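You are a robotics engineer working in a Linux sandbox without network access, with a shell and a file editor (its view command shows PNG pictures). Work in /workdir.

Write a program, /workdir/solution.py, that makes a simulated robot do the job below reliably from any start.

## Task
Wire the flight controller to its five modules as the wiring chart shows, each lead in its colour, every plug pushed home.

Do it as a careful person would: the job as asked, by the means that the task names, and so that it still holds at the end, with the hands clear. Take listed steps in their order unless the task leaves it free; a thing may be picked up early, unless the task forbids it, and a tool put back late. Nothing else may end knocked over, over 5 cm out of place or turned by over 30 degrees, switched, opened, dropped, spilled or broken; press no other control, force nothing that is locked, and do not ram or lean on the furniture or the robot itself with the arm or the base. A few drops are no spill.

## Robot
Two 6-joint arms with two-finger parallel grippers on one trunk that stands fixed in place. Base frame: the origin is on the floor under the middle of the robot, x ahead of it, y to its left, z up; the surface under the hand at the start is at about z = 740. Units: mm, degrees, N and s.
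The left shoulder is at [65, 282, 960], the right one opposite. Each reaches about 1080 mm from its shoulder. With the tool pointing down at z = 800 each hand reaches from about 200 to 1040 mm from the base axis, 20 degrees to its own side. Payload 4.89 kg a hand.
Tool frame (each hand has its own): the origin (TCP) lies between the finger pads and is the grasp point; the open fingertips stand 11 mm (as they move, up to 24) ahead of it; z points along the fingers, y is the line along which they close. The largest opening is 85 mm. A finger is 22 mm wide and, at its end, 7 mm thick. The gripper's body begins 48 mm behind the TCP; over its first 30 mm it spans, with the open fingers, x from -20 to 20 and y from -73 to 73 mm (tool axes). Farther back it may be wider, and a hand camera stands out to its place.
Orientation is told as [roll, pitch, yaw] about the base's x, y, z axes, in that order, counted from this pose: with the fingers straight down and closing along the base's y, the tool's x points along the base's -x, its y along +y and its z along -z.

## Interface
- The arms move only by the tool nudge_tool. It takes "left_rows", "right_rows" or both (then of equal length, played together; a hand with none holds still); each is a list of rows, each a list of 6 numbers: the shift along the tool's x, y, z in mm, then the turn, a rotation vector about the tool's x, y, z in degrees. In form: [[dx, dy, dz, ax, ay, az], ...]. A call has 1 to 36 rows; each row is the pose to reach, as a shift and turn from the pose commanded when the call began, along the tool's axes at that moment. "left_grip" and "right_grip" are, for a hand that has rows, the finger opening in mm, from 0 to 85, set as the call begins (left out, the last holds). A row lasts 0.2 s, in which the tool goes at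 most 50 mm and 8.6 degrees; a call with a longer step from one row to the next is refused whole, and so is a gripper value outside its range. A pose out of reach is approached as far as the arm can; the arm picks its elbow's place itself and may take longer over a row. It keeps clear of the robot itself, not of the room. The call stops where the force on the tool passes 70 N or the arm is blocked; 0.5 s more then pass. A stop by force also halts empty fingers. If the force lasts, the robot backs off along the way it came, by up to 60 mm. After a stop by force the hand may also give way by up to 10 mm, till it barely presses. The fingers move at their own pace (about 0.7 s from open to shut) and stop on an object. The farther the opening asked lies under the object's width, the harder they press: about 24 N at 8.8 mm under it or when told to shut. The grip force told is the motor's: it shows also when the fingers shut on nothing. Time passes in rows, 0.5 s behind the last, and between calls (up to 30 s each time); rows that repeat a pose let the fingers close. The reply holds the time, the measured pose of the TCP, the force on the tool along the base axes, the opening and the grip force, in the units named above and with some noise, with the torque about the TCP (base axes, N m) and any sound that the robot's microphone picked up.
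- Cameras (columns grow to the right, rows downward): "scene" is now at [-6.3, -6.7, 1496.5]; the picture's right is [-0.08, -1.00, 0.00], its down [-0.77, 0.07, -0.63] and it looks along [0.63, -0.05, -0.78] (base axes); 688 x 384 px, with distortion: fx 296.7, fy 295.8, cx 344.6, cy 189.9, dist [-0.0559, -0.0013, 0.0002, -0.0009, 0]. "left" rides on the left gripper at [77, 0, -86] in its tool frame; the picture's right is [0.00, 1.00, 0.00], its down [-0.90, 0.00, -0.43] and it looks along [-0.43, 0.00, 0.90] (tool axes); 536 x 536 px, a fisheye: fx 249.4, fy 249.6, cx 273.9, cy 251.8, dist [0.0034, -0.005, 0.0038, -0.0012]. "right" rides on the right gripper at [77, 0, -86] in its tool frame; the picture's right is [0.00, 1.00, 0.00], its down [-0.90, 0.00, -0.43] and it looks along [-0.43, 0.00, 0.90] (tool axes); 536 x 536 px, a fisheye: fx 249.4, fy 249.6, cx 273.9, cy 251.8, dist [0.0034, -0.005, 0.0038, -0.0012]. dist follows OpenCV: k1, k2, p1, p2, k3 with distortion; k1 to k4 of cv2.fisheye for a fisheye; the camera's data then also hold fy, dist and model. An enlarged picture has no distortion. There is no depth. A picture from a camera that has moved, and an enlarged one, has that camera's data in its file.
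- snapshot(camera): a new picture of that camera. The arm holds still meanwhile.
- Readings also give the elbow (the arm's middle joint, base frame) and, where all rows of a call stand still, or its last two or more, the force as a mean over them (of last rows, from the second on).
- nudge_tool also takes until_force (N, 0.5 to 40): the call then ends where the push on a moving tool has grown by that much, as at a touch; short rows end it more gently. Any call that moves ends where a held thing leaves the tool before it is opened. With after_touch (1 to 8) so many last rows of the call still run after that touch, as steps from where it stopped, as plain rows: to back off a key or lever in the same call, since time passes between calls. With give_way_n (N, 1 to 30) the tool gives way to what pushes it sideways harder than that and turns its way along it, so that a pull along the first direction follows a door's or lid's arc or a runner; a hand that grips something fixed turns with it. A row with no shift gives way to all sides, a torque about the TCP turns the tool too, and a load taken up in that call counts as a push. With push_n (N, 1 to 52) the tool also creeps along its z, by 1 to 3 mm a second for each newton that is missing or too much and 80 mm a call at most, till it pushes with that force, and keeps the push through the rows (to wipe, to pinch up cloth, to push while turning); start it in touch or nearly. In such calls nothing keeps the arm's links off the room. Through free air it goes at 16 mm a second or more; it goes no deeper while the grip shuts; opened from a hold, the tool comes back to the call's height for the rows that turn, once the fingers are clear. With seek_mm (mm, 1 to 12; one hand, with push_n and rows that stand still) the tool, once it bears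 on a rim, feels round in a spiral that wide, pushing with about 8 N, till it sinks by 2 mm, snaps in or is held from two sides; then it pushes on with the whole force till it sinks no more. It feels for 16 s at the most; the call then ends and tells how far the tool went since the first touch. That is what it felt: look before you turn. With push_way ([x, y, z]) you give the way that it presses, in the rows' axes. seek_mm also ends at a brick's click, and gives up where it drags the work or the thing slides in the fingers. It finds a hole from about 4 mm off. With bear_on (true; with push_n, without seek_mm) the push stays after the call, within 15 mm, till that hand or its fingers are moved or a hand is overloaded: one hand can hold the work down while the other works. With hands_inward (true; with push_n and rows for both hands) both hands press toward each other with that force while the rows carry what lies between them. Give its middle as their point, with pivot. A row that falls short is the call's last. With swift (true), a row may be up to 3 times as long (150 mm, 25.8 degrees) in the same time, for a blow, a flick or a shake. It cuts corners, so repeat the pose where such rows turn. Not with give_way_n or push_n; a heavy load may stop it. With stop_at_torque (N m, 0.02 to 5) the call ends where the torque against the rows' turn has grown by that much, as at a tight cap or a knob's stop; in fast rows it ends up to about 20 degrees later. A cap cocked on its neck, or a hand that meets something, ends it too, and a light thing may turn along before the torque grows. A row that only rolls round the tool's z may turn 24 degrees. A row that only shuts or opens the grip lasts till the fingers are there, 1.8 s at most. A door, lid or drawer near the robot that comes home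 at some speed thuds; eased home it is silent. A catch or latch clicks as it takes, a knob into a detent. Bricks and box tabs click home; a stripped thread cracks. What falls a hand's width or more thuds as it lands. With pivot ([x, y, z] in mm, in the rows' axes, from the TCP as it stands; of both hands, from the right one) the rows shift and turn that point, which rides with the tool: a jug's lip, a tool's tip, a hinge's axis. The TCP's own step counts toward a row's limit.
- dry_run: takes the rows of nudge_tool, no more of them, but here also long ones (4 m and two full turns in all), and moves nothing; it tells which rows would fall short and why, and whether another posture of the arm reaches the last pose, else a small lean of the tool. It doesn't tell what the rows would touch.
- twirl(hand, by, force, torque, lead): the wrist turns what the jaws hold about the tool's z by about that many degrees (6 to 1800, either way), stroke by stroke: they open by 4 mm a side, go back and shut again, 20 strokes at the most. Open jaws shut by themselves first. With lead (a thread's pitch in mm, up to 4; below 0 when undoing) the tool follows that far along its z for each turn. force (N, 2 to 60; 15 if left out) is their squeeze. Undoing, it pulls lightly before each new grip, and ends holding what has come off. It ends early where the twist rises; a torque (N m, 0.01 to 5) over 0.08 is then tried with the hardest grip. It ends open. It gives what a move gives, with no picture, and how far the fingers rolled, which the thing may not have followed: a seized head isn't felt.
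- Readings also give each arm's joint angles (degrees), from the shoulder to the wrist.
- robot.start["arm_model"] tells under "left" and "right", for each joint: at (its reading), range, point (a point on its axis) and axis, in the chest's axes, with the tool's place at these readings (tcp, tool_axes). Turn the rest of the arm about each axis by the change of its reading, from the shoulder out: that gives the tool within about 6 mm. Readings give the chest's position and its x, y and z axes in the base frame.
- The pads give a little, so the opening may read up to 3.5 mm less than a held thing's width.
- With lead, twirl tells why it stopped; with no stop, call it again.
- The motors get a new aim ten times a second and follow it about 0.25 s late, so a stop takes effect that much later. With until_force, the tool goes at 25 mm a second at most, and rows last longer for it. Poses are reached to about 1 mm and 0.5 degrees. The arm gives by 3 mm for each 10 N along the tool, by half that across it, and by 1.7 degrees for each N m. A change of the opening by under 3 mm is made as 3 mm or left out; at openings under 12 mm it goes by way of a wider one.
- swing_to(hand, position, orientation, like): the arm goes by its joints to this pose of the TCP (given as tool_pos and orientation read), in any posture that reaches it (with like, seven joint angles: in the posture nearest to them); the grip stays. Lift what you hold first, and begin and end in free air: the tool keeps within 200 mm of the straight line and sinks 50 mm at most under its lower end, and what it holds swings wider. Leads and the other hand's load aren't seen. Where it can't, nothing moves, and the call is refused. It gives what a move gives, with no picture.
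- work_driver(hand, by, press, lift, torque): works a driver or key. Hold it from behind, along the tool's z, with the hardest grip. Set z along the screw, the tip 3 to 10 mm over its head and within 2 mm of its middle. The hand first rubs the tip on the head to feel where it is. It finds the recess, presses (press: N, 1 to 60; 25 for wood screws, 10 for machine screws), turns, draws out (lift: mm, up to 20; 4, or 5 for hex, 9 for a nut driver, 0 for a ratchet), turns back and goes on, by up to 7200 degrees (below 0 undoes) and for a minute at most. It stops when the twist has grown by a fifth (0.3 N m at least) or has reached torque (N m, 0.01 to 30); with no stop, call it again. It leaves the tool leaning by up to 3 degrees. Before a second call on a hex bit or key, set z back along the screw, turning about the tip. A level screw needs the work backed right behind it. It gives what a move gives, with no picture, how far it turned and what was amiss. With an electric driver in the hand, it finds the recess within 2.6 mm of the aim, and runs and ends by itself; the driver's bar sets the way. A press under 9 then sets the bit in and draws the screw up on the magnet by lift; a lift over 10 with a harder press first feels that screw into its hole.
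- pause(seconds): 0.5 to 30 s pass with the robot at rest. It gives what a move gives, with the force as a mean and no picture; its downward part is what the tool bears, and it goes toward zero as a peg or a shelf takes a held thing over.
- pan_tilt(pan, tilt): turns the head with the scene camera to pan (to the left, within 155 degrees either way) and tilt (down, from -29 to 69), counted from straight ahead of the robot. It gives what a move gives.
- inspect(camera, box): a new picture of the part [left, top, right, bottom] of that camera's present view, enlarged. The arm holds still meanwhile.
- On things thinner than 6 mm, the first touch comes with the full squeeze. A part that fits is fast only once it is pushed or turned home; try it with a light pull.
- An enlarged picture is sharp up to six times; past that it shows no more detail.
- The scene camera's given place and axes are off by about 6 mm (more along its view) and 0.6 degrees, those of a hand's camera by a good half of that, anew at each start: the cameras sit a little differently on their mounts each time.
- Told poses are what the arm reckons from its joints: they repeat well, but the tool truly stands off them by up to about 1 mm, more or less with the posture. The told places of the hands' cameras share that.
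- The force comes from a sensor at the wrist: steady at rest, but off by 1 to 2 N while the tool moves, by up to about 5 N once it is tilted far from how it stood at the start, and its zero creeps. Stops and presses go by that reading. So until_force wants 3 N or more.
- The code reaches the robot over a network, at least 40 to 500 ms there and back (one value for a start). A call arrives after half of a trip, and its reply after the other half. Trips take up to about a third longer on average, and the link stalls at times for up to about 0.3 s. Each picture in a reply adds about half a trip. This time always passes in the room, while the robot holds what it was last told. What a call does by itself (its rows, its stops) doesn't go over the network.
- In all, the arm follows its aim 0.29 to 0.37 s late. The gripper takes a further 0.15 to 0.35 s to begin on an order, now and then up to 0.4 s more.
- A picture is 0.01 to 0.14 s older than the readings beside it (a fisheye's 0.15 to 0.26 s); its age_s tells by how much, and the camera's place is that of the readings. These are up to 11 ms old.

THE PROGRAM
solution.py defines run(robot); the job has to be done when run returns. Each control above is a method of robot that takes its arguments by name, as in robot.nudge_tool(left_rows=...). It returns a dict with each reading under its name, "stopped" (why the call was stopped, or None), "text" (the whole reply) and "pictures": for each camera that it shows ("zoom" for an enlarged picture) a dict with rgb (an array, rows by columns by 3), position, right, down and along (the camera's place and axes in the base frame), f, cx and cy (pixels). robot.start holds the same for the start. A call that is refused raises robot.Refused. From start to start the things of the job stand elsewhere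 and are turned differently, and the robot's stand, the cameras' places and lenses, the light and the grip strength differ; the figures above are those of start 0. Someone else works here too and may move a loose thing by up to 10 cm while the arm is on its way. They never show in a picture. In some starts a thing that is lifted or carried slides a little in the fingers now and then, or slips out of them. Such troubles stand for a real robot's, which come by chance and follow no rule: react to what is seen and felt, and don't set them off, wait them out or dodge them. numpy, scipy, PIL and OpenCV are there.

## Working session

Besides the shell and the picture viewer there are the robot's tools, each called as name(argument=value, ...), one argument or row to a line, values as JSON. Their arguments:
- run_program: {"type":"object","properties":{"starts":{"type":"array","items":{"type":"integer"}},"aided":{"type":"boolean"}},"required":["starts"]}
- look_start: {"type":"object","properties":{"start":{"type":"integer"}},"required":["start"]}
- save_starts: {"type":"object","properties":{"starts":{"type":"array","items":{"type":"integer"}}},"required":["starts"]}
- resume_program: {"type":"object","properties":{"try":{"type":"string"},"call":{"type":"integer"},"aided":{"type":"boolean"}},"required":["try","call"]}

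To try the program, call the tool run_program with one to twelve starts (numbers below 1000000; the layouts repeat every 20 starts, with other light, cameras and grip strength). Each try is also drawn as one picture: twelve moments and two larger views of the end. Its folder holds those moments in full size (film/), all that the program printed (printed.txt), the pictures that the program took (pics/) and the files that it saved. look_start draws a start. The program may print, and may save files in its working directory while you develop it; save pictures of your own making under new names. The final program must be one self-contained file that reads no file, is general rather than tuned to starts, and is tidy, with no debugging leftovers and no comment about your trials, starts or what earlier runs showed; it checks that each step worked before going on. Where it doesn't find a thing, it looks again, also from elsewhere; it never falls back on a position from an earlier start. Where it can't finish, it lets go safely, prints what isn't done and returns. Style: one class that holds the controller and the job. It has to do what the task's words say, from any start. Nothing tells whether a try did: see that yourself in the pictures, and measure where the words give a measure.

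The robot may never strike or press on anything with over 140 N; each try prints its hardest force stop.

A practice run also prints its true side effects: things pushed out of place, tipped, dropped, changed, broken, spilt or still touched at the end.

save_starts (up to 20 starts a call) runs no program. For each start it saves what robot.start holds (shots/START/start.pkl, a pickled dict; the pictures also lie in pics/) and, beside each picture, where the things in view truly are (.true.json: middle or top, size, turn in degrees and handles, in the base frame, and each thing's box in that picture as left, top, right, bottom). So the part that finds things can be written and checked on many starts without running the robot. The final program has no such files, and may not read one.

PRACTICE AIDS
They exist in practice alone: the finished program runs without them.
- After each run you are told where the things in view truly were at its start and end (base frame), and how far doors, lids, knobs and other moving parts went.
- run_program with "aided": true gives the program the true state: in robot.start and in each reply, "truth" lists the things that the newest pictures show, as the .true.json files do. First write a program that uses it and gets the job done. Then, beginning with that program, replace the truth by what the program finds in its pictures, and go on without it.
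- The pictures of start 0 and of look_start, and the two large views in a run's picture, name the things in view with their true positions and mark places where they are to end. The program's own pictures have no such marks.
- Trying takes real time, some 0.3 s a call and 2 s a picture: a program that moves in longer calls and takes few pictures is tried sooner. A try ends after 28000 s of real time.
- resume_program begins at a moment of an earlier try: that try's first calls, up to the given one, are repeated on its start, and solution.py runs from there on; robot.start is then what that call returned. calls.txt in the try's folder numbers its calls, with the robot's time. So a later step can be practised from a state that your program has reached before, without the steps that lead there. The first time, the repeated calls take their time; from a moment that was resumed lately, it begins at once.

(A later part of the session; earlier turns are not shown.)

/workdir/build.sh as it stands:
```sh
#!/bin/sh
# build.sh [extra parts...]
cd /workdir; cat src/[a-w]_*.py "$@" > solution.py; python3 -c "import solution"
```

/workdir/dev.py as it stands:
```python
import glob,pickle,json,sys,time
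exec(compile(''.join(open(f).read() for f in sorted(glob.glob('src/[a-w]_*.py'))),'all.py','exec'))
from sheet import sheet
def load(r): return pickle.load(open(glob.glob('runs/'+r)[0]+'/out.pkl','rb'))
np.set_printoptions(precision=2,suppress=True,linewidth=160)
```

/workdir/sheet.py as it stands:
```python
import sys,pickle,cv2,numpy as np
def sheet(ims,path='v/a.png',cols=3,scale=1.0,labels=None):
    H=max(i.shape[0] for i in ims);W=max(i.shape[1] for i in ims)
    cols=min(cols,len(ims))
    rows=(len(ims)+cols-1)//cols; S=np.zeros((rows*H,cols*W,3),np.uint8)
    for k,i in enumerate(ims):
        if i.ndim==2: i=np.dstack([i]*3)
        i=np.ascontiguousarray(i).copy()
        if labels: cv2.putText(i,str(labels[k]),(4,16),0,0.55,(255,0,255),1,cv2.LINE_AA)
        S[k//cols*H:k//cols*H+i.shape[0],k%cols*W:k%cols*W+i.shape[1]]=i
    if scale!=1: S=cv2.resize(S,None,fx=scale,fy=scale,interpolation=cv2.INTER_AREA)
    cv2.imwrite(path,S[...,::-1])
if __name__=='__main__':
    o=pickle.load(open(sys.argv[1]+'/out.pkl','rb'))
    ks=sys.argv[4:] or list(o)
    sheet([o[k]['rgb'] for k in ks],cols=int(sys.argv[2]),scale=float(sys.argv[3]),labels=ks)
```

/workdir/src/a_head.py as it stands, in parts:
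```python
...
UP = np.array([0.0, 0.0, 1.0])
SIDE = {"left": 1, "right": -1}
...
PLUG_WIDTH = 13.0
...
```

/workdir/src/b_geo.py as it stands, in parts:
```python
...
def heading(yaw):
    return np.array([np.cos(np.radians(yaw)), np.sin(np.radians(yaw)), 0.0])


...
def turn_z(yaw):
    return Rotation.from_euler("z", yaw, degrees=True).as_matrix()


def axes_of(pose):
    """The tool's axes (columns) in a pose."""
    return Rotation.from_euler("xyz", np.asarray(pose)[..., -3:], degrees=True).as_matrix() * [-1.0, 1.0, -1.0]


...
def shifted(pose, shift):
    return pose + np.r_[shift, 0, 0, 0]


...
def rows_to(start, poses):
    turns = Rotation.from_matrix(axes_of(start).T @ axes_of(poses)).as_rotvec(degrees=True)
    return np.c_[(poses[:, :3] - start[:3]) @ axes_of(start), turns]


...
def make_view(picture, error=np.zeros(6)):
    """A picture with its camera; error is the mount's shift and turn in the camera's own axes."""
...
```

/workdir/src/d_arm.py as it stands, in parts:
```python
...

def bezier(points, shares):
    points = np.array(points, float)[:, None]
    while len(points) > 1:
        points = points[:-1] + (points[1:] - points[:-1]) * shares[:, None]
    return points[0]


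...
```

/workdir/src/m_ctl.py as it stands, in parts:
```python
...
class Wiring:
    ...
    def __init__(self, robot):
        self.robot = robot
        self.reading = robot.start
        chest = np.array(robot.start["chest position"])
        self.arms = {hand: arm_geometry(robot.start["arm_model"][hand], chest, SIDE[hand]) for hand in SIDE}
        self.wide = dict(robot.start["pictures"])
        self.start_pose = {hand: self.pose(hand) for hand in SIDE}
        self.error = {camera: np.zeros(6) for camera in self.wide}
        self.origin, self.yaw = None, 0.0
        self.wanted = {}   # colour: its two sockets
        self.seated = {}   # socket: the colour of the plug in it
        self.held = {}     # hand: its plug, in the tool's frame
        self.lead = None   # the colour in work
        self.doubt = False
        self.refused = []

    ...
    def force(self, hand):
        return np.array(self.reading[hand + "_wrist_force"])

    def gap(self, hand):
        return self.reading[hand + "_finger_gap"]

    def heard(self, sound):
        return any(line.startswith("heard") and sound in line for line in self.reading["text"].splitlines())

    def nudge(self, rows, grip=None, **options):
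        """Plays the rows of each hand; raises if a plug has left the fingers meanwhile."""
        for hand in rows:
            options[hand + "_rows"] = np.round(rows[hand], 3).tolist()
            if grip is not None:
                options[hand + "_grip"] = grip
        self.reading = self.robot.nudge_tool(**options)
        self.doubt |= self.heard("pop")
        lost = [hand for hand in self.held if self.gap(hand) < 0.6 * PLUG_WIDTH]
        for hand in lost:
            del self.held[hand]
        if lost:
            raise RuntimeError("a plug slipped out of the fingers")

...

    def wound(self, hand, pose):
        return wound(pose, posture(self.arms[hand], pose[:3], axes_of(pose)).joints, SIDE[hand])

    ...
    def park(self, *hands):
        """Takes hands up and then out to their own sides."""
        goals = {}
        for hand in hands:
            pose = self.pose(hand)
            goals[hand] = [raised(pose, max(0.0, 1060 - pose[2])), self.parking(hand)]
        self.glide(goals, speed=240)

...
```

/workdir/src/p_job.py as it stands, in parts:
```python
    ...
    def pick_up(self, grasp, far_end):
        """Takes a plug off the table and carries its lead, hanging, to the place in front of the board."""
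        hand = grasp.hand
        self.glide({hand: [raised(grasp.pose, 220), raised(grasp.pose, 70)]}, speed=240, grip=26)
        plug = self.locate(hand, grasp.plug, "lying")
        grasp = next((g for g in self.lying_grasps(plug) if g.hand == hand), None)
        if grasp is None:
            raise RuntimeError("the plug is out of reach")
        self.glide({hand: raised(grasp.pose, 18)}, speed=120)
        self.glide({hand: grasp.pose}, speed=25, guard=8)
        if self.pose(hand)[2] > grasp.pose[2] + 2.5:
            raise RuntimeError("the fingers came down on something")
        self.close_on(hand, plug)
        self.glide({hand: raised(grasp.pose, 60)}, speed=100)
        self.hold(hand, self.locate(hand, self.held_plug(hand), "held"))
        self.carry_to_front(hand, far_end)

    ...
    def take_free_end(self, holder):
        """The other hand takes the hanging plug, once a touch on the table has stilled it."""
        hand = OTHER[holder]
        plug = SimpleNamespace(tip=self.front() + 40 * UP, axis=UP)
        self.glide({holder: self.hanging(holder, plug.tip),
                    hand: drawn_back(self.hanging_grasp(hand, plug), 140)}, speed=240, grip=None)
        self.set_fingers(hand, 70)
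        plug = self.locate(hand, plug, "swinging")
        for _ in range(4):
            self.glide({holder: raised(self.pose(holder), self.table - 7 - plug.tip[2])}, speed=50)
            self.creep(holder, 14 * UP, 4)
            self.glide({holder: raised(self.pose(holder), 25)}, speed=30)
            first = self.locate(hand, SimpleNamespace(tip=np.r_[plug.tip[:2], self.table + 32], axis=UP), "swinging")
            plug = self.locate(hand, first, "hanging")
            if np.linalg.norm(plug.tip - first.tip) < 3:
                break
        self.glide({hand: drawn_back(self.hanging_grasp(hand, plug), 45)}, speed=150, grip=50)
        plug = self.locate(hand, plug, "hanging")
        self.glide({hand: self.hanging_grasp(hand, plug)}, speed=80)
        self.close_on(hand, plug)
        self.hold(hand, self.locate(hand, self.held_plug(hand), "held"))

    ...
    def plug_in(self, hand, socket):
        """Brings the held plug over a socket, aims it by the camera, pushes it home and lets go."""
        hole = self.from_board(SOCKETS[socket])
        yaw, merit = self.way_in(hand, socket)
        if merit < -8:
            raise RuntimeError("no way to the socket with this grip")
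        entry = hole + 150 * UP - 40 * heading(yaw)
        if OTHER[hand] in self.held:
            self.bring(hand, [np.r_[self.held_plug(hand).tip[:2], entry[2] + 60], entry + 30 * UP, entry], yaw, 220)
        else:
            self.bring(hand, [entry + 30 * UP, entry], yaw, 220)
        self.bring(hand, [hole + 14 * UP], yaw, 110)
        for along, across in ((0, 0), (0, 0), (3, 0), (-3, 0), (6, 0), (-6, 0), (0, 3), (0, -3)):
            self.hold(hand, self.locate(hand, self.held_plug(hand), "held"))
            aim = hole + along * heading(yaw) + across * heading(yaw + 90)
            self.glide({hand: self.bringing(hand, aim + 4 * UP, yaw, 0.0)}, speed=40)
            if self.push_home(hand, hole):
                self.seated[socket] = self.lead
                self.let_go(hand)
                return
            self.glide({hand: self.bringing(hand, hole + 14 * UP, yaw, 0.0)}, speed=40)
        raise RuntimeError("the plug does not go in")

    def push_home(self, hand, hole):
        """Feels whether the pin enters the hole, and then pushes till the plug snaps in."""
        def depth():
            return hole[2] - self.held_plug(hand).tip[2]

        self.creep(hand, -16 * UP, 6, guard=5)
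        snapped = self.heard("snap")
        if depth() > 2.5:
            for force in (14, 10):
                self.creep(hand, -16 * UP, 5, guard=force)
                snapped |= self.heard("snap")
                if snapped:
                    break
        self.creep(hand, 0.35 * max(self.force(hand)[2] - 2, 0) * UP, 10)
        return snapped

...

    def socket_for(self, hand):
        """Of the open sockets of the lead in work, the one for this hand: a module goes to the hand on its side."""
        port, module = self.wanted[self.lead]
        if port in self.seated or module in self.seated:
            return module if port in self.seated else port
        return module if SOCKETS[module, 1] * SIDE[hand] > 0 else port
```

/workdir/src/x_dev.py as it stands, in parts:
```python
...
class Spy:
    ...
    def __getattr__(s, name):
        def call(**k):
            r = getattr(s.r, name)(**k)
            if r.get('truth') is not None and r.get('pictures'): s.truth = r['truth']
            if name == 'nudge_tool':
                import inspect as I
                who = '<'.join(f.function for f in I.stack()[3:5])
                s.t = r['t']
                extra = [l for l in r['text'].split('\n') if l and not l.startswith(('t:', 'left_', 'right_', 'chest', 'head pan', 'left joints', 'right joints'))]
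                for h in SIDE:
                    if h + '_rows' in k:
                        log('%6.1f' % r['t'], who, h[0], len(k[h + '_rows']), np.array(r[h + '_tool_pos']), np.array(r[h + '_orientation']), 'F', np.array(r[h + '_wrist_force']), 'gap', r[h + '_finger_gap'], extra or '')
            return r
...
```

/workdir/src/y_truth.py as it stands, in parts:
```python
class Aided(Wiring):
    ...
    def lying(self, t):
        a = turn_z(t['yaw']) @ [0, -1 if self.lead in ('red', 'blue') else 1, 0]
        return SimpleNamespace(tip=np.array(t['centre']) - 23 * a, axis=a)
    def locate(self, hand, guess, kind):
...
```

```bash
cd /workdir && python3 - <<'E'
s=open('/workdir/src/m_ctl.py').read()
s=s.replace('''        self.start_pose = {hand: self.pose(hand) for hand in SIDE}
''','''        self.start_pose = {hand: self.pose(hand) for hand in SIDE}
        self.aim = dict(self.start_pose)   # the poses last asked for
''')
a=s.index('    def nudge('); b=s.index('    def wound(')
s=s[:a]+'''    def nudge(self, paths, grip=None, guard=None):
        """Plays a row for each pose; raises if a plug has left the fingers meanwhile."""
        orders = {"until_force": guard} if guard else {}
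        for hand, poses in paths.items():
            orders[hand + "_rows"] = rows_to(self.aim[hand], poses).tolist()
            if grip is not None:
                orders[hand + "_grip"] = grip
        self.reading = self.robot.nudge_tool(**orders)
        for hand, poses in paths.items():
            self.aim[hand] = self.pose(hand) if self.reading["stopped"] else poses[-1]
        self.doubt |= self.heard("pop")
        lost = [hand for hand in self.held if self.gap(hand) < 0.6 * PLUG_WIDTH]
        for hand in lost:
            del self.held[hand]
        if lost:
            raise RuntimeError("a plug slipped out of the fingers")
        if self.reading["stopped"] and not guard:
            raise RuntimeError("a move was stopped: " + self.reading["stopped"])

    def glide(self, goals, speed=240.0, grip=None):
        """Takes hands to poses on eased paths; poses before a hand's last one bend its path towards them."""
        paths, count, fine = {}, 2.0, np.linspace(0, 1, 50)
        for hand, poses in goals.items():
            pose, aim = self.pose(hand), self.aim[hand]
            self.aim[hand] = np.where(np.abs(pose - aim) > 0.7, pose, aim)
            paths[hand] = [self.aim[hand]] + [self.wound(hand, pose) for pose in np.atleast_2d(poses)]
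            steps = np.diff(bezier(paths[hand], eased(fine)), axis=0) * len(fine)
            count = max(count, np.linalg.norm(steps[:, :3], axis=1).max() / (0.2 * speed),
                        np.linalg.norm(steps[:, 3:], axis=1).max() / 7.5)
        shares = np.r_[eased(np.linspace(0, 1, int(count) + 2)[1:]), 1]
        for part in np.array_split(shares, -(-len(shares) // 36)):
            self.nudge({hand: bezier(path, part) for hand, path in paths.items()}, grip)
        if any(np.linalg.norm((self.pose(hand) - self.aim[hand])[:3]) > 12 for hand in paths):
            raise RuntimeError("a move fell short")

    def creep(self, hand, shift, speed, guard=None):
        """Shifts a hand's aim at an even pace; with a guard, only till the push has grown by so many newtons."""
        count = int(np.clip(np.ceil(np.linalg.norm(shift) / (0.2 * speed)), 1, 35))
        shares = np.r_[np.arange(1, count + 1), count] / count
        self.nudge({hand: bezier([self.aim[hand], shifted(self.aim[hand], shift)], shares)}, guard=guard)
        return not self.reading["stopped"]

    def set_fingers(self, hand, opening):
        self.held.pop(hand, None)
        self.nudge({hand: np.tile(self.aim[hand], (3, 1))}, opening)

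'''+s[b:]
s=s.replace("self.glide(goals, speed=240)","self.glide(goals)")
open('/workdir/src/m_ctl.py','w').write(s)
s=open('/workdir/src/d_arm.py').read()
s=s.replace('def bezier(','''def eased(shares):
    return shares * shares * (3 - 2 * shares)


def bezier(''')
open('/workdir/src/d_arm.py','w').write(s)
s=open('/workdir/src/p_job.py').read()
s=s.replace('''        self.glide({hand: grasp.pose}, speed=25, guard=8)
''','''        self.creep(hand, (grasp.pose - self.pose(hand))[:3], 20, guard=8)
''')
a=s.index('    def push_home('); b=s.index('    def socket_for(')
s=s[:a]+'''    def push_home(self, hand):
        """Feels whether the pin enters the hole, and then pushes step by step till the plug snaps in."""
        free = self.force(hand)[2]
        self.creep(hand, -9 * UP, 15)
        snapped = self.heard("snap")
        for _ in range(6):
            height, push = self.pose(hand)[2], self.force(hand)[2] - free
            if snapped or push > 21:
                break
            self.creep(hand, -3 * UP, 15)
            snapped = self.heard("snap")
            if height - self.pose(hand)[2] < 0.5 and push > 8:
                break
        self.creep(hand, max(self.force(hand)[2] - free - 4, 0) / 2.4 * UP, 15)
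        return snapped

    def let_go(self, hand):
        """Opens the fingers a little and draws the hand out the way it came."""
        self.set_fingers(hand, 22)
        self.creep(hand, -50 * axes_of(self.aim[hand])[:, 2], 25, guard=5)
        self.creep(hand, 100 * UP - 25 * heading(self.aim[hand][5]), 25, guard=5)
        self.park(hand)

'''+s[b:]
s=s.replace("self.push_home(hand, hole)","self.push_home(hand)").replace(", speed=240, grip=None",'').replace(", speed=240,",",")
s=s.replace("for along, across in ((0, 0), (0, 0), (3, 0), (-3, 0), (6, 0), (-6, 0), (0, 3), (0, -3)):","for along, across in ((0, 0), (0, 0), (3, 0), (-3, 0)):")
open('/workdir/src/p_job.py','w').write(s)
s=open('/workdir/src/n_setup.py').read()
open('/workdir/src/n_setup.py','w').write(s.replace(", speed=240,",","))
s=open('/workdir/src/x_dev.py').read()
open('/workdir/src/x_dev.py','w').write(s.replace("extra or '')","[e[:60] for e in extra] or '')"))
E
./build.sh src/x_dev.py src/y_truth.py; grep -h "look swinging" runs/011_start*/log.txt | awk 'NR%2==1' | cut -c1-100 | head -16; grep -h "close_on" runs/011_start*/log.txt | awk '{print $2,$NF}' | tr '\n' ' '
```

```text
   look swinging [440.0, -53.0, 802.0] 96.0 2 guess off [ 4.  -1.9 -0.3]
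   look swinging [440.0, -53.0, 804.0] 95.0 2 guess off [ 4.  -1.9  1.7]
   look swinging [440.0, -50.0, 802.0] 128.0 2 guess off [ 4.   1.1 -0.3]
   look swinging [441.0, -49.0, 800.0] 130.0 2 guess off [ 5.   2.1 -2.3]
   look swinging [441.0, -48.0, 803.0] 130.0 2 guess off [5.  3.1 0.7]
   look swinging [591.0, 49.0, 802.0] 97.0 2 guess off [ 5.7 -1.6 -0.1]
   look swinging [590.0, 49.0, 803.0] 95.0 2 guess off [ 4.7 -1.6  0.9]
   look swinging [589.0, 51.0, 804.0] 131.0 2 guess off [3.7 0.4 1.9]
   look swinging [590.0, 49.0, 800.0] 129.0 3 guess off [ 4.7 -1.6 -2.1]
   look swinging [590.0, 52.0, 803.0] 130.0 3 guess off [4.7 1.4 0.9]
   look swinging [390.0, -52.0, 804.0] 97.0 2 guess off [ 5.  -1.8  1.5]
   look swinging [390.0, -52.0, 803.0] 96.0 2 guess off [ 5.  -1.8  0.5]
   look swinging [389.0, -49.0, 803.0] 130.0 2 guess off [4.  1.2 0.5]
   look swinging [390.0, -48.0, 802.0] 128.0 2 guess off [ 5.   2.2 -0.5]
   look swinging [389.0, -49.0, 803.0] 129.0 2 guess off [4.  1.2 0.5]
close_on<pick_up 12.8 close_on<take_free_end 14.1 close_on<pick_up 12.8 close_on<take_free_end 14.1 close_on<pick_up 12.8 close_on<take_free_end 14.1 close_on<pick_up 12.8 close_on<take_free_end 14.1 close_on<pick_up 12.8 close_on<take_free_end 14.1 close_on<pick_up 12.7 close_on<take_free_end 14.0 close_on<pick_up 12.7 close_on<take_free_end 14.0 close_on<pick_up 12.7 close_on<take_free_end 14.0 close_on<pick_up 12.7 close_on<take_free_end 14.0 close_on<pick_up 12.7 close_on<take_free_end 14.0 close_on<pick_up 13.1 close_on<take_free_end 14.0 close_on<pick_up 12.9 close_on<take_free_end 14.0 close_on<pick_up 13.1 close_on<take_free_end 14.0 close_on<pick_up 12.9 close_on<take_free_end 14.0 close_on<pick_up 12.9 close_on<take_free_end 14.0 
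```

run_program(
  starts=[0,4,12,18],
  aided=true,
)

```text
start 0: the program ran to its end; ended at 711 s after 286 calls; force stops 0; side effects: none; picture: runs/013_start0/film.png
truly, at the start (base frame, mm): red lead middle [445.0, -399.0, 743.0]; red plug middle [475.0, -291.0, 746.0], turned -27.0 degrees; red plug middle [514.0, -311.0, 746.0], turned -27.0 degrees; yellow lead middle [700.0, 336.0, 743.0]; yellow plug middle [660.0, 231.0, 746.0], turned -10.0 degrees; yellow plug middle [704.0, 224.0, 746.0], turned -10.0 degrees; green lead middle [547.0, 286.0, 743.0]; green plug middle [523.0, 176.0, 746.0], turned -1.0 degrees; green plug middle [567.0, 176.0, 746.0], turned -1.0 degrees; blue lead middle [804.0, -372.0, 743.0]; blue plug middle [757.0, -270.0, 746.0], turned 14.0 degrees; blue plug middle [800.0, -260.0, 746.0], turned 14.0 degrees; white lead middle [778.0, 322.0, 743.0]; white plug middle [780.0, 210.0, 746.0], turned 12.0 degrees; white plug middle [823.0, 220.0, 746.0], turned 12.0 degrees
truly, at the end (base frame, mm): red lead middle [673.0, 10.0, 818.0]; red plug middle [674.0, -50.0, 787.0], turned 82.0 degrees; red plug middle [596.0, 22.0, 787.0], turned 175.0 degrees; yellow lead middle [663.0, 32.0, 824.0]; yellow plug middle [674.0, 94.0, 788.0], turned 143.0 degrees; yellow plug middle [596.0, -14.0, 787.0], turned 70.0 degrees; green lead middle [654.0, -94.0, 849.0]; green plug middle [596.0, -50.0, 787.0], turned -157.0 degrees; green plug middle [674.0, -194.0, 787.0], turned 101.0 degrees; blue lead middle [670.0, -65.0, 822.0]; blue plug middle [596.0, -86.0, 787.0], turned 23.0 degrees; blue plug middle [674.0, 22.0, 787.0], turned 123.0 degrees; white lead middle [649.0, -67.0, 842.0];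 white plug middle [596.0, -122.0, 787.0], turned -147.0 degrees; white plug middle [674.0, -122.0, 787.0], turned 102.0 degrees
seated 10  710.7

start 4: the program ran to its end; ended at 622 s after 289 calls; force stops 0; side effects: none; picture: runs/013_start4/film.png
truly, at the start (base frame, mm): red lead middle [488.0, -322.0, 743.0]; red plug middle [502.0, -211.0, 746.0], turned -19.0 degrees; red plug middle [544.0, -225.0, 746.0], turned -19.0 degrees; yellow lead middle [789.0, 214.0, 743.0]; yellow plug middle [764.0, 104.0, 746.0], turned -1.0 degrees; yellow plug middle [808.0, 104.0, 746.0], turned -1.0 degrees; green lead middle [537.0, 233.0, 743.0]; green plug middle [464.0, 149.0, 746.0], turned -30.0 degrees; green plug middle [502.0, 127.0, 746.0], turned -30.0 degrees; blue lead middle [644.0, -391.0, 743.0]; blue plug middle [686.0, -288.0, 746.0], turned -33.0 degrees; blue plug middle [722.0, -312.0, 746.0], turned -33.0 degrees; white lead middle [825.0, 312.0, 744.0]; white plug middle [794.0, 204.0, 747.0], turned -7.0 degrees; white plug middle [838.0, 201.0, 746.0], turned -5.0 degrees
truly, at the end (base frame, mm): red lead middle [674.0, 10.0, 818.0]; red plug middle [674.0, -50.0, 787.0], turned 82.0 degrees; red plug middle [596.0, 22.0, 787.0], turned 175.0 degrees; yellow lead middle [647.0, 23.0, 883.0]; yellow plug middle [596.0, -14.0, 787.0], turned 78.0 degrees; yellow plug middle [674.0, 94.0, 787.0], turned 143.0 degrees; green lead middle [645.0, -97.0, 857.0]; green plug middle [596.0, -50.0, 787.0], turned -156.0 degrees; green plug middle [674.0, -194.0, 787.0], turned 99.0 degrees; blue lead middle [669.0, -65.0, 822.0]; blue plug middle [596.0, -86.0, 787.0], turned 23.0 degrees; blue plug middle [674.0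, 22.0, 787.0], turned 123.0 degrees; white lead middle [660.0, -70.0, 837.0]; white plug middle [596.0, -122.0, 787.0], turned -146.0 degrees; white plug middle [674.0, -122.0, 787.0], turned 97.0 degrees
seated 10  622.4

start 12: the program ran to its end; ended at 609 s after 246 calls; force stops 0; side effects: none; picture: runs/013_start12/film.png
truly, at the start (base frame, mm): red lead middle [671.0, -424.0, 743.0]; red plug middle [701.0, -316.0, 746.0], turned -27.0 degrees; red plug middle [740.0, -336.0, 746.0], turned -27.0 degrees; yellow lead middle [825.0, 365.0, 745.0]; yellow plug middle [817.0, 256.0, 747.0], turned -180.0 degrees; yellow plug middle [845.0, 261.0, 746.0], turned -165.0 degrees; green lead middle [764.0, 329.0, 743.0]; green plug middle [704.0, 234.0, 746.0], turned -21.0 degrees; green plug middle [746.0, 219.0, 746.0], turned -21.0 degrees; blue lead middle [827.0, -453.0, 743.0]; blue plug middle [817.0, -341.0, 746.0], turned -6.0 degrees; blue plug middle [861.0, -346.0, 746.0], turned -6.0 degrees; white lead middle [923.0, 330.0, 743.0]; white plug middle [926.0, 219.0, 746.0], turned 8.0 degrees; white plug middle [966.0, 227.0, 746.0], turned 12.0 degrees
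truly, at the end (base frame, mm): red lead middle [824.0, 12.0, 818.0]; red plug middle [825.0, -49.0, 788.0], turned 83.0 degrees; red plug middle [746.0, 22.0, 787.0], turned 174.0 degrees; yellow lead middle [825.0, 365.0, 745.0]; yellow plug middle [817.0, 256.0, 747.0], turned -180.0 degrees; yellow plug middle [845.0, 261.0, 746.0], turned -165.0 degrees; green lead middle [795.0, -98.0, 858.0]; green plug middle [747.0, -50.0, 788.0], turned -157.0 degrees; green plug middle [824.0, -194.0, 787.0], turned 100.0 degrees; blue lead middle [820.0, -65.0, 822.0]; blue plug middle [746.0, -86.0, 787.0], turned 23.0 degrees; blue plug middle [824.0, 22.0, 787.0], turned 125.0 degrees; white lead middle [809.0, -71.0, 838.0]; white plug middle [746.0, -122.0, 787.0], turned -146.0 degrees; white plug middle [824.0, -122.0, 787.0], turned 100.0 degrees
yellow 466.7 ValueError('max() iterable argument is empty')
seated 8  608.2

start 18: the program ran to its end; ended at 656 s after 291 calls; force stops 0; side effects: none; picture: runs/013_start18/film.png
truly, at the start (base frame, mm): red lead middle [639.0, -494.0, 743.0]; red plug middle [601.0, -388.0, 746.0], turned 9.0 degrees; red plug middle [644.0, -382.0, 746.0], turned 9.0 degrees; yellow lead middle [642.0, 259.0, 743.0]; yellow plug middle [677.0, 152.0, 746.0], turned 30.0 degrees; yellow plug middle [715.0, 174.0, 746.0], turned 30.0 degrees; green lead middle [498.0, 258.0, 743.0]; green plug middle [471.0, 150.0, 746.0], turned -3.0 degrees; green plug middle [515.0, 148.0, 746.0], turned -3.0 degrees; blue lead middle [570.0, -436.0, 743.0]; blue plug middle [543.0, -328.0, 746.0], turned 2.0 degrees; blue plug middle [587.0, -326.0, 746.0], turned 2.0 degrees; white lead middle [829.0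, 180.0, 743.0]; white plug middle [839.0, 69.0, 746.0], turned 16.0 degrees; white plug middle [881.0, 81.0, 746.0], turned 16.0 degrees; wiring chart middle [934.0, -200.0, 873.0], turned -96.0 degrees
truly, at the end (base frame, mm): red lead middle [674.0, -38.0, 817.0]; red plug middle [674.0, -100.0, 787.0], turned 83.0 degrees; red plug middle [596.0, -28.0, 787.0], turned 173.0 degrees; yellow lead middle [660.0, -13.0, 821.0]; yellow plug middle [674.0, 44.0, 787.0], turned 143.0 degrees; yellow plug middle [596.0, -64.0, 787.0], turned 82.0 degrees; green lead middle [654.0, -143.0, 843.0]; green plug middle [596.0, -100.0, 787.0], turned -157.0 degrees; green plug middle [674.0, -244.0, 787.0], turned 99.0 degrees; blue lead middle [671.0, -99.0, 831.0]; blue plug middle [595.0, -136.0, 788.0], turned -156.0 degrees; blue plug middle [674.0, -28.0, 787.0], turned -37.0 degrees; white lead middle [650.0, -114.0, 833.0]; white plug middle [596.0, -172.0, 787.0], turned -147.0 degrees; white plug middle [674.0, -171.0, 787.0], turned 99.0 degrees
seated 10  656.3
```

```bash
cd /workdir && python3 - <<'E'
s=open('/workdir/src/y_truth.py').read()
s=s.replace("""        a = turn_z(t['yaw']) @ [0, -1 if self.lead in ('red', 'blue') else 1, 0]
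""","""        a = turn_z(t['yaw']) @ [0, 1, 0]
        mid = [u for u in self.robot.truth if u['name'] == self.lead + ' lead']
        if mid: self.mid = np.array(mid[0]['centre'])
        if a @ (self.mid - t['centre']) < 0: a = -a
""")
open('/workdir/src/y_truth.py','w').write(s)
E
cat >> dev.py <<'E'
def recs(pattern,kinds=None):
    out=[]
    for d in sorted(glob.glob('runs/'+pattern)):
        try: f=open(d+'/rec.pkl','rb')
        except FileNotFoundError: continue
        i=0
        while True:
            try: r=pickle.load(f)
            except EOFError: break
            r['id']=d.split('/')[1].replace('start','')+':%d'%i; i+=1
            if kinds is None or r['kind'] in kinds: out.append(r)
    return out
def V(r):
    p=dict(r['picture']); p['rgb']=cv2.imdecode(p['rgb'],1); return make_view(p,r['error'])
E
./build.sh src/x_dev.py src/y_truth.py; cat > t4.py <<'E'
exec(open('dev.py').read())
R=recs('013*',['final']); sheet([V(r).rgb for r in R],cols=2,labels=[r['id'] for r in R])
E
python3 t4.py; grep -h push_home runs/013_start4/log.txt | awk '{$2="";$3="";$4="";print}' | cut -c1-130 | head -24; grep -c "look held" runs/013*/log.txt
```

```text
110.1    [586.2 21.7 813.9] [ 0. -35.3 -0.1] F [-1.5 1.9 5.5] gap 14.0
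111.2    [585.8 21.9 812.9] [ -0.1 -35.4 -0.1] F [-2.5 2.1 9.5] gap 14.0
112.2    [585.8 21.7 811. ] [ -0.1 -35.6 -0.1] F [-2.9 2.3 13.6] gap 14.0
113.3    [586.1 21.9 806.5] [ -0.1 -35.5 -0.1] F [-2.4 1.9 10.1] gap 14.0 ['heard: snap']
114.4    [586.1 21.9 806.6] [ -0.1 -35.4 -0.1] F [-1.7 1.4 6.5] gap 14.0
146.8    [665.5 -65.4 813.2] [ 0. -35.4 60.2] F [-1.7 0.9 2.8] gap 12.8
147.9    [665.2 -65.4 811.4] [ 0. -35.6 60.2] F [-1.6 1.4 5.2] gap 12.8
148.9    [665.4 -65.5 810.5] [ -0.1 -35.6 60.3] F [-2.7 -0.7 9.1] gap 12.8
150.0    [665.5 -65.4 809.2] [ -0.1 -35.9 60.3] F [-3.6 0.9 12.7] gap 12.8
151.1    [665.3 -65.1 805.1] [ -0.2 -36. 60.4] F [-2.4 1.9 11.5] gap 12.8 ['heard: snap']
152.3    [665.4 -65. 805.2] [ -0.1 -35.6 60.2] F [-0.9 1.8 2.6] gap 12.8
227.9    [668.2 28.7 813.6] [ 0.2 -35.5 -50.2] F [ 0.4 -0.7 5.4] gap 14.0
229.0    [668.1 28.9 812.1] [ 0.2 -35.6 -50.2] F [-0.3 -0.4 8.1] gap 14.0
230.1    [667.8 28.9 811.2] [ 0.3 -35.7 -50.3] F [-1.5 -0.4 11.7] gap 14.0
231.1    [667.8 29. 810.1] [ 0.3 -35.8 -50.3] F [-2.2 0. 15.6] gap 14.0
232.2    [667.9 28.8 806.1] [ 0.3 -35.9 -50.3] F [-1.5 0.4 13.2] gap 14.0 ['heard: snap']
233.4    [668. 28.7 806.2] [ 0.2 -35.7 -50.2] F [-0.3 -0.3 7.1] gap 14.0
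263.1    [578.4 -86.4 812.5] [ -0.2 -35.4 0.2] F [-2.1 -1.2 2.8] gap 12.8
264.2    [578.4 -86.6 810.6] [ -0.1 -35.5 0.2] F [-4.9 -0.7 5.7] gap 12.8
265.2    [578.3 -86.6 809.5] [ -0.1 -35.6 0.2] F [-5. -1.1 9.9] gap 12.8
266.3    [578.5 -86.4 804.9] [ -0.1 -35.5 0.2] F [-3.8 -0.5 6. ] gap 12.8 ['heard: snap']
267.4    [578.6 -86.4 804.9] [ -0.1 -35.4 0.2] F [-3.9 -0.3 3.5] gap 12.8
341.3    [ 668. -128.9 814.1] [ 0.2 -35.1 50.1] F [-2. 2.5 3.1] gap 14.0
342.4    [ 667.8 -129.2 812.1] [ 0.2 -35.4 50.1] F [-1.5 4.8 6.2] gap 14.0
runs/013_start0/log.txt:20
runs/013_start12/log.txt:16
runs/013_start18/log.txt:20
runs/013_start4/log.txt:20
```

View /workdir/v/a.png

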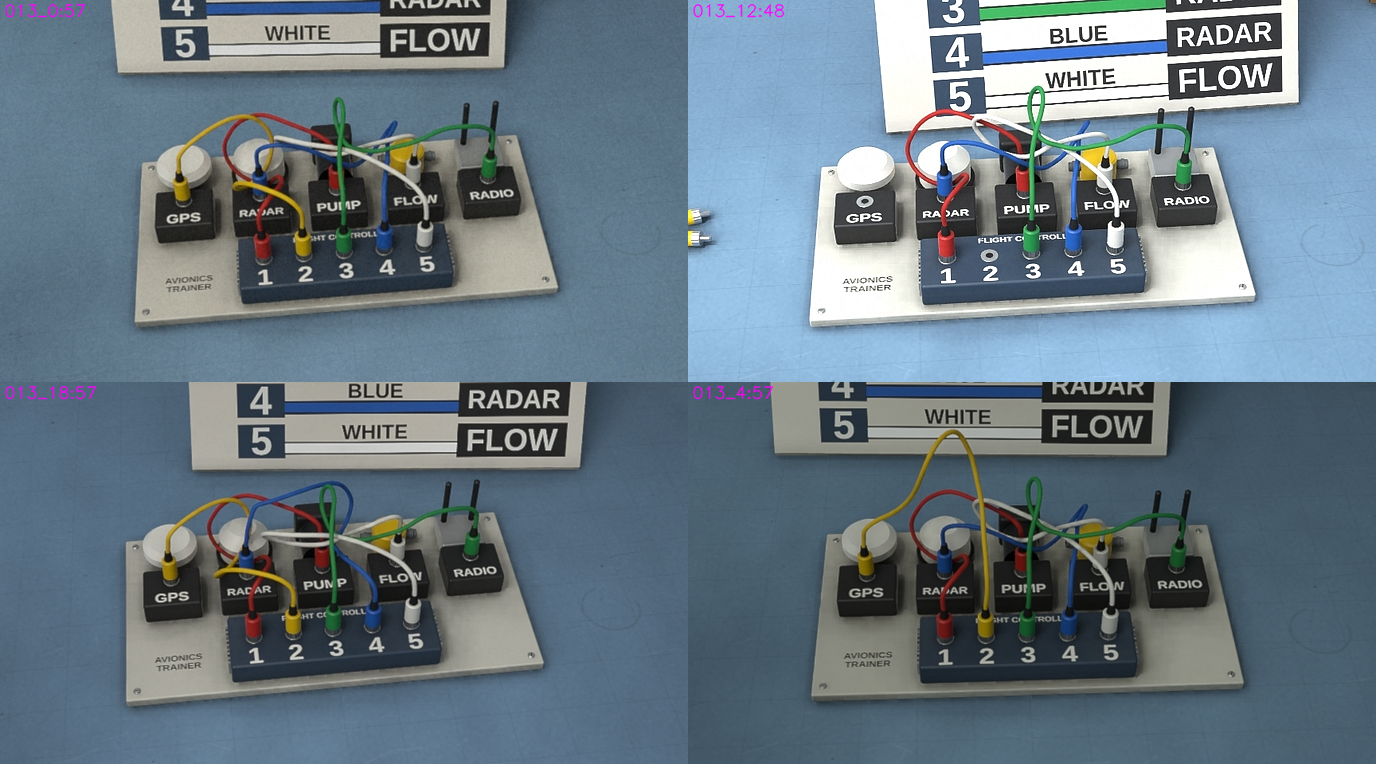

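run_program(
  starts=[21,23,25,27,28,31,33,34],
  aided=true,
)

```text
start 21: the program ran to its end; ended at 672 s after 268 calls; force stops 0; side effects: none; picture: runs/014_start21/film.png
truly, at the start (base frame, mm): red lead middle [633.0, -351.0, 744.0]; red plug middle [648.0, -236.0, 746.0], turned -15.0 degrees; red plug middle [681.0, -256.0, 747.0], turned -20.0 degrees; yellow lead middle [746.0, 395.0, 743.0]; yellow plug middle [705.0, 291.0, 746.0], turned -10.0 degrees; yellow plug middle [748.0, 283.0, 746.0], turned -10.0 degrees; green lead middle [505.0, 330.0, 743.0]; green plug middle [526.0, 220.0, 746.0], turned 22.0 degrees; green plug middle [567.0, 237.0, 746.0], turned 22.0 degrees; blue lead middle [707.0, -315.0, 743.0]; blue plug middle [748.0, -211.0, 746.0], turned -32.0 degrees; blue plug middle [785.0, -235.0, 746.0], turned -34.0 degrees; white lead middle [916.0, 378.0, 743.0]; white plug middle [889.0, 270.0, 746.0], turned -3.0 degrees; white plug middle [932.0, 268.0, 746.0], turned -3.0 degrees
truly, at the end (base frame, mm): red lead middle [724.0, 111.0, 817.0]; red plug middle [724.0, 50.0, 787.0], turned 82.0 degrees; red plug middle [646.0, 122.0, 787.0], turned 176.0 degrees; yellow lead middle [713.0, 132.0, 824.0]; yellow plug middle [724.0, 194.0, 787.0], turned 144.0 degrees; yellow plug middle [646.0, 86.0, 787.0], turned 69.0 degrees; green lead middle [723.0, 3.0, 840.0]; green plug middle [647.0, 50.0, 788.0], turned -156.0 degrees; green plug middle [724.0, -94.0, 787.0], turned 100.0 degrees; blue lead middle [718.0, 34.0, 818.0]; blue plug middle [646.0, 14.0, 787.0], turned 23.0 degrees; blue plug middle [724.0, 122.0, 787.0], turned 124.0 degrees; white lead middle [435.0, 94.0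, 743.0]; white plug middle [542.0, 59.0, 748.0], turned 71.0 degrees; white plug middle [545.0, 107.0, 746.0], turned 83.0 degrees
white 393.8 RuntimeError('a plug slipped out of the fingers')
seated 8  671.7

start 23: the program ran to its end; ended at 628 s after 246 calls; force stops 0; side effects: none; picture: runs/014_start23/film.png
truly, at the start (base frame, mm): red lead middle [657.0, -254.0, 744.0]; red plug middle [614.0, -149.0, 746.0], turned 12.0 degrees; red plug middle [658.0, -143.0, 746.0], turned 9.0 degrees; yellow lead middle [807.0, 429.0, 743.0]; yellow plug middle [766.0, 325.0, 746.0], turned -10.0 degrees; yellow plug middle [809.0, 317.0, 746.0], turned -10.0 degrees; green lead middle [684.0, 432.0, 743.0]; green plug middle [634.0, 332.0, 746.0], turned -15.0 degrees; green plug middle [677.0, 321.0, 746.0], turned -15.0 degrees; blue lead middle [711.0, -221.0, 744.0]; blue plug middle [738.0, -113.0, 746.0], turned -23.0 degrees; blue plug middle [779.0, -130.0, 746.0], turned -26.0 degrees; white lead middle [937.0, 397.0, 743.0]; white plug middle [933.0, 285.0, 746.0], turned 9.0 degrees; white plug middle [977.0, 292.0, 746.0], turned 9.0 degrees; wiring chart middle [1007.0, -20.0, 873.0], turned -80.0 degrees
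truly, at the end (base frame, mm): red lead middle [776.0, 162.0, 817.0]; red plug middle [774.0, 100.0, 787.0], turned 82.0 degrees; red plug middle [696.0, 172.0, 787.0], turned 177.0 degrees; yellow lead middle [770.0, 176.0, 823.0]; yellow plug middle [774.0, 244.0, 787.0], turned 143.0 degrees; yellow plug middle [696.0, 136.0, 787.0], turned 60.0 degrees; green lead middle [749.0, 60.0, 848.0]; green plug middle [696.0, 100.0, 787.0], turned -147.0 degrees; green plug middle [774.0, -44.0, 787.0], turned 99.0 degrees; blue lead middle [667.0, -144.0, 759.0]; blue plug middle [766.0, -104.0, 747.0], turned 114.0 degrees; blue plug middle [777.0, -139.0, 746.0], turned 96.0 degrees; white lead middle [759.0, 77.0, 823.0]; white plug middle [697.0, 28.0, 787.0], turned -157.0 degrees; white plug middle [774.0, 28.0, 787.0], turned 99.0 degrees
blue 210.9 RuntimeError('the fingers came down on something')
seated 8  627.6

start 25: the program ran to its end; ended at 619 s after 243 calls; force stops 0; side effects: none; picture: runs/014_start25/film.png
truly, at the start (base frame, mm): red lead middle [583.0, -304.0, 743.0]; red plug middle [597.0, -193.0, 746.0], turned -19.0 degrees; red plug middle [639.0, -207.0, 746.0], turned -19.0 degrees; yellow lead middle [764.0, 420.0, 743.0]; yellow plug middle [765.0, 308.0, 746.0], turned 12.0 degrees; yellow plug middle [808.0, 317.0, 746.0], turned 12.0 degrees; green lead middle [565.0, 353.0, 743.0]; green plug middle [570.0, 241.0, 746.0], turned 14.0 degrees; green plug middle [612.0, 252.0, 746.0], turned 14.0 degrees; blue lead middle [791.0, -283.0, 743.0]; blue plug middle [732.0, -188.0, 746.0], turned 21.0 degrees; blue plug middle [773.0, -172.0, 746.0], turned 21.0 degrees; white lead middle [965.0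, 375.0, 743.0]; white plug middle [915.0, 275.0, 746.0], turned -15.0 degrees; white plug middle [957.0, 263.0, 746.0], turned -15.0 degrees
truly, at the end (base frame, mm): red lead middle [772.0, 110.0, 818.0]; red plug middle [774.0, 50.0, 787.0], turned 82.0 degrees; red plug middle [696.0, 122.0, 787.0], turned 173.0 degrees; yellow lead middle [763.0, 133.0, 824.0]; yellow plug middle [774.0, 194.0, 787.0], turned 143.0 degrees; yellow plug middle [696.0, 86.0, 787.0], turned 70.0 degrees; green lead middle [770.0, 3.0, 843.0]; green plug middle [696.0, 50.0, 787.0], turned -157.0 degrees; green plug middle [774.0, -94.0, 787.0], turned 99.0 degrees; blue lead middle [768.0, 34.0, 820.0]; blue plug middle [696.0, 14.0, 787.0], turned 22.0 degrees; blue plug middle [774.0, 122.0, 787.0], turned 125.0 degrees; white lead middle [965.0, 375.0, 743.0]; white plug middle [915.0, 275.0, 746.0], turned -15.0 degrees; white plug middle [957.0, 263.0, 746.0], turned -15.0 degrees
white 333.9 ValueError('max() iterable argument is empty')
seated 8  618.2

start 27: the program ran to its end; ended at 690 s after 293 calls; force stops 0; side effects: none; picture: runs/014_start27/film.png
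truly, at the start (base frame, mm): red lead middle [536.0, -363.0, 743.0]; red plug middle [549.0, -252.0, 746.0], turned -18.0 degrees; red plug middle [591.0, -265.0, 746.0], turned -18.0 degrees; yellow lead middle [806.0, 263.0, 743.0]; yellow plug middle [766.0, 159.0, 746.0], turned -9.0 degrees; yellow plug middle [810.0, 151.0, 746.0], turned -9.0 degrees; green lead middle [711.0, 276.0, 743.0]; green plug middle [639.0, 191.0, 746.0], turned -29.0 degrees; green plug middle [677.0, 170.0, 746.0], turned -29.0 degrees; blue lead middle [736.0, -428.0, 743.0]; blue plug middle [696.0, -324.0, 746.0], turned 10.0 degrees; blue plug middle [739.0, -316.0, 746.0], turned 10.0 degrees; white lead middle [883.0, 250.0, 743.0]; white plug middle [865.0, 140.0, 746.0], turned 2.0 degrees; white plug middle [909.0, 141.0, 746.0], turned 2.0 degrees
truly, at the end (base frame, mm): red lead middle [774.0, -39.0, 818.0]; red plug middle [774.0, -100.0, 787.0], turned 82.0 degrees; red plug middle [697.0, -28.0, 787.0], turned 175.0 degrees; yellow lead middle [763.0, -17.0, 824.0]; yellow plug middle [774.0, 44.0, 787.0], turned 143.0 degrees; yellow plug middle [696.0, -64.0, 787.0], turned 70.0 degrees; green lead middle [755.0, -145.0, 851.0]; green plug middle [696.0, -100.0, 787.0], turned -157.0 degrees; green plug middle [774.0, -243.0, 787.0], turned 99.0 degrees; blue lead middle [770.0, -114.0, 822.0]; blue plug middle [696.0, -136.0, 787.0], turned 23.0 degrees; blue plug middle [774.0, -28.0, 787.0], turned 124.0 degrees; white lead middle [749.0, -116.0, 843.0]; white plug middle [696.0, -172.0, 787.0], turned -147.0 degrees; white plug middle [774.0, -172.0, 787.0], turned 101.0 degrees
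seated 10  689.6

start 28: the program ran to its end; ended at 474 s after 217 calls; force stops 0; side effects: none; picture: runs/014_start28/film.png
truly, at the start (base frame, mm): red lead middle [577.0, -205.0, 743.0]; red plug middle [542.0, -99.0, 746.0], turned 7.0 degrees; red plug middle [586.0, -94.0, 746.0], turned 7.0 degrees; yellow lead middle [765.0, 445.0, 744.0]; yellow plug middle [711.0, 346.0, 747.0], turned -24.0 degrees; yellow plug middle [754.0, 334.0, 747.0], turned -18.0 degrees; green lead middle [518.0, 458.0, 743.0]; green plug middle [529.0, 347.0, 746.0], turned 17.0 degrees; green plug middle [571.0, 360.0, 746.0], turned 17.0 degrees; blue lead middle [697.0, -250.0, 743.0]; blue plug middle [710.0, -139.0, 746.0], turned -18.0 degrees; blue plug middle [752.0, -152.0, 746.0], turned -18.0 degrees; white lead middle [772.0, 403.0, 744.0]; white plug middle [818.0, 302.0, 746.0], turned 36.0 degrees; white plug middle [854.0, 325.0, 746.0], turned 38.0 degrees; wiring chart middle [942.0, -5.0, 873.0], turned -94.0 degrees
truly, at the end (base frame, mm): red lead middle [709.0, 142.0, 813.0]; red plug middle [706.0, 70.0, 780.0], turned 41.0 degrees; red plug middle [646.0, 172.0, 787.0], turned 171.0 degrees; yellow lead middle [948.0, 285.0, 744.0]; yellow plug middle [860.0, 355.0, 748.0], turned 63.0 degrees; yellow plug middle [860.0, 336.0, 747.0], turned 70.0 degrees; green lead middle [667.0, 22.0, 810.0]; green plug middle [693.0, -103.0, 751.0], turned -115.0 degrees; green plug middle [766.0, 63.0, 769.0], turned -44.0 degrees; blue lead middle [559.0, 111.0, 756.0]; blue plug middle [689.0, 93.0, 783.0], turned -142.0 degrees; blue plug middle [584.0, -9.0, 747.0], turned -147.0 degrees; white lead middle [687.0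, 90.0, 843.0]; white plug middle [646.0, 28.0, 787.0], turned -157.0 degrees; white plug middle [724.0, 29.0, 788.0], turned 80.0 degrees
red 194.0 RuntimeError('the plug does not go in')
blue 260.7 RuntimeError('a plug slipped out of the fingers')
yellow 398.9 ValueError('max() iterable argument is empty')
green 461.7 RuntimeError('a plug slipped out of the fingers')
seated 3  473.4

start 31: the program ran to its end; ended at 599 s after 286 calls; force stops 0; side effects: none; picture: runs/014_start31/film.png
truly, at the start (base frame, mm): red lead middle [465.0, -419.0, 743.0]; red plug middle [465.0, -307.0, 746.0], turned -11.0 degrees; red plug middle [508.0, -316.0, 746.0], turned -11.0 degrees; yellow lead middle [715.0, 259.0, 743.0]; yellow plug middle [671.0, 156.0, 746.0], turned -12.0 degrees; yellow plug middle [714.0, 147.0, 746.0], turned -12.0 degrees; green lead middle [465.0, 206.0, 743.0]; green plug middle [454.0, 95.0, 746.0], turned 6.0 degrees; green plug middle [498.0, 99.0, 746.0], turned 6.0 degrees; blue lead middle [743.0, -428.0, 743.0]; blue plug middle [735.0, -316.0, 746.0], turned -8.0 degrees; blue plug middle [779.0, -322.0, 746.0], turned -8.0 degrees; white lead middle [770.0, 143.0, 743.0]; white plug middle [773.0, 31.0, 746.0], turned 13.0 degrees; white plug middle [816.0, 40.0, 746.0], turned 13.0 degrees
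truly, at the end (base frame, mm): red lead middle [653.0, -38.0, 800.0]; red plug middle [665.0, -142.0, 780.0], turned 41.0 degrees; red plug middle [596.0, -28.0, 787.0], turned 175.0 degrees; yellow lead middle [671.0, -26.0, 828.0]; yellow plug middle [674.0, 44.0, 787.0], turned 144.0 degrees; yellow plug middle [596.0, -64.0, 787.0], turned 69.0 degrees; green lead middle [465.0, 205.0, 743.0]; green plug middle [454.0, 92.0, 746.0], turned 6.0 degrees; green plug middle [498.0, 99.0, 746.0], turned 6.0 degrees; blue lead middle [646.0, -153.0, 778.0]; blue plug middle [693.0, -67.0, 783.0], turned -155.0 degrees; blue plug middle [684.0, -44.0, 780.0], turned 155.0 degrees; white lead middle [681.0, -65.0, 797.0]; white plug middle [682.0, -177.0, 782.0], turned 161.0 degrees; white plug middle [634.0, -155.0, 761.0], turned 140.0 degrees
red 192.6 RuntimeError('the plug does not go in')
blue 309.7 RuntimeError('the plug does not go in')
white 432.1 RuntimeError('the plug does not go in')
green 587.4 RuntimeError('a plug slipped out of the fingers')
seated 3  598.4

start 33: the program ran to its end; ended at 585 s after 252 calls; force stops 0; side effects: none; picture: runs/014_start33/film.png
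truly, at the start (base frame, mm): red lead middle [644.0, -223.0, 743.0]; red plug middle [581.0, -131.0, 746.0], turned 23.0 degrees; red plug middle [621.0, -113.0, 746.0], turned 23.0 degrees; yellow lead middle [831.0, 447.0, 744.0]; yellow plug middle [775.0, 350.0, 746.0], turned -18.0 degrees; yellow plug middle [817.0, 335.0, 747.0], turned -22.0 degrees; green lead middle [674.0, 403.0, 743.0]; green plug middle [639.0, 296.0, 746.0], turned -7.0 degrees; green plug middle [683.0, 291.0, 746.0], turned -7.0 degrees; blue lead middle [805.0, -341.0, 743.0]; blue plug middle [803.0, -229.0, 746.0], turned -11.0 degrees; blue plug middle [847.0, -238.0, 746.0], turned -11.0 degrees; white lead middle [864.0, 337.0, 743.0]; white plug middle [886.0, 227.0, 746.0], turned 23.0 degrees; white plug middle [927.0, 244.0, 746.0], turned 22.0 degrees; wiring chart middle [1007.0, -40.0, 873.0], turned -90.0 degrees
truly, at the end (base frame, mm): red lead middle [642.0, -224.0, 743.0]; red plug middle [577.0, -132.0, 746.0], turned 24.0 degrees; red plug middle [621.0, -113.0, 746.0], turned 23.0 degrees; yellow lead middle [774.0, 126.0, 828.0]; yellow plug middle [774.0, 194.0, 787.0], turned 144.0 degrees; yellow plug middle [696.0, 86.0, 787.0], turned 48.0 degrees; green lead middle [758.0, 4.0, 844.0]; green plug middle [697.0, 50.0, 788.0], turned -157.0 degrees; green plug middle [774.0, -94.0, 787.0], turned 100.0 degrees; blue lead middle [772.0, 36.0, 813.0]; blue plug middle [697.0, 14.0, 788.0], turned 22.0 degrees; blue plug middle [774.0, 122.0, 787.0], turned 125.0 degrees; white lead middle [751.0, 32.0, 828.0]; white plug middle [696.0, -22.0, 787.0], turned -157.0 degrees; white plug middle [774.0, -22.0, 787.0], turned 113.0 degrees
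red 67.7 RuntimeError('a plug slipped out of the fingers')
seated 8  585.1

start 34: the program ran to its end; ended at 639 s after 293 calls; force stops 0; side effects: none; picture: runs/014_start34/film.png
truly, at the start (base frame, mm): red lead middle [640.0, -283.0, 743.0]; red plug middle [590.0, -183.0, 746.0], turned 15.0 degrees; red plug middle [632.0, -171.0, 746.0], turned 15.0 degrees; yellow lead middle [792.0, 458.0, 745.0]; yellow plug middle [765.0, 355.0, 747.0], turned -10.0 degrees; yellow plug middle [794.0, 343.0, 747.0], turned -9.0 degrees; green lead middle [711.0, 403.0, 743.0]; green plug middle [641.0, 315.0, 746.0], turned -28.0 degrees; green plug middle [681.0, 297.0, 746.0], turned -26.0 degrees; blue lead middle [810.0, -288.0, 743.0]; blue plug middle [788.0, -178.0, 746.0], turned 0.0 degrees; blue plug middle [832.0, -178.0, 746.0], turned 0.0 degrees; white lead middle [824.0, 382.0, 743.0]; white plug middle [861.0, 276.0, 746.0], turned 30.0 degrees; white plug middle [898.0, 299.0, 746.0], turned 30.0 degrees
truly, at the end (base frame, mm): red lead middle [773.0, 111.0, 818.0]; red plug middle [774.0, 50.0, 787.0], turned 83.0 degrees; red plug middle [696.0, 122.0, 787.0], turned 176.0 degrees; yellow lead middle [763.0, 133.0, 823.0]; yellow plug middle [774.0, 194.0, 787.0], turned 143.0 degrees; yellow plug middle [696.0, 86.0, 787.0], turned 70.0 degrees; green lead middle [755.0, 7.0, 849.0]; green plug middle [696.0, 50.0, 787.0], turned -157.0 degrees; green plug middle [774.0, -94.0, 787.0], turned 101.0 degrees; blue lead middle [770.0, 36.0, 822.0]; blue plug middle [696.0, 14.0, 787.0], turned 23.0 degrees; blue plug middle [774.0, 122.0, 787.0], turned 125.0 degrees; white lead middle [750.0, 35.0, 843.0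]; white plug middle [696.0, -22.0, 787.0], turned -147.0 degrees; white plug middle [774.0, -22.0, 787.0], turned 100.0 degrees
seated 10  638.6
```

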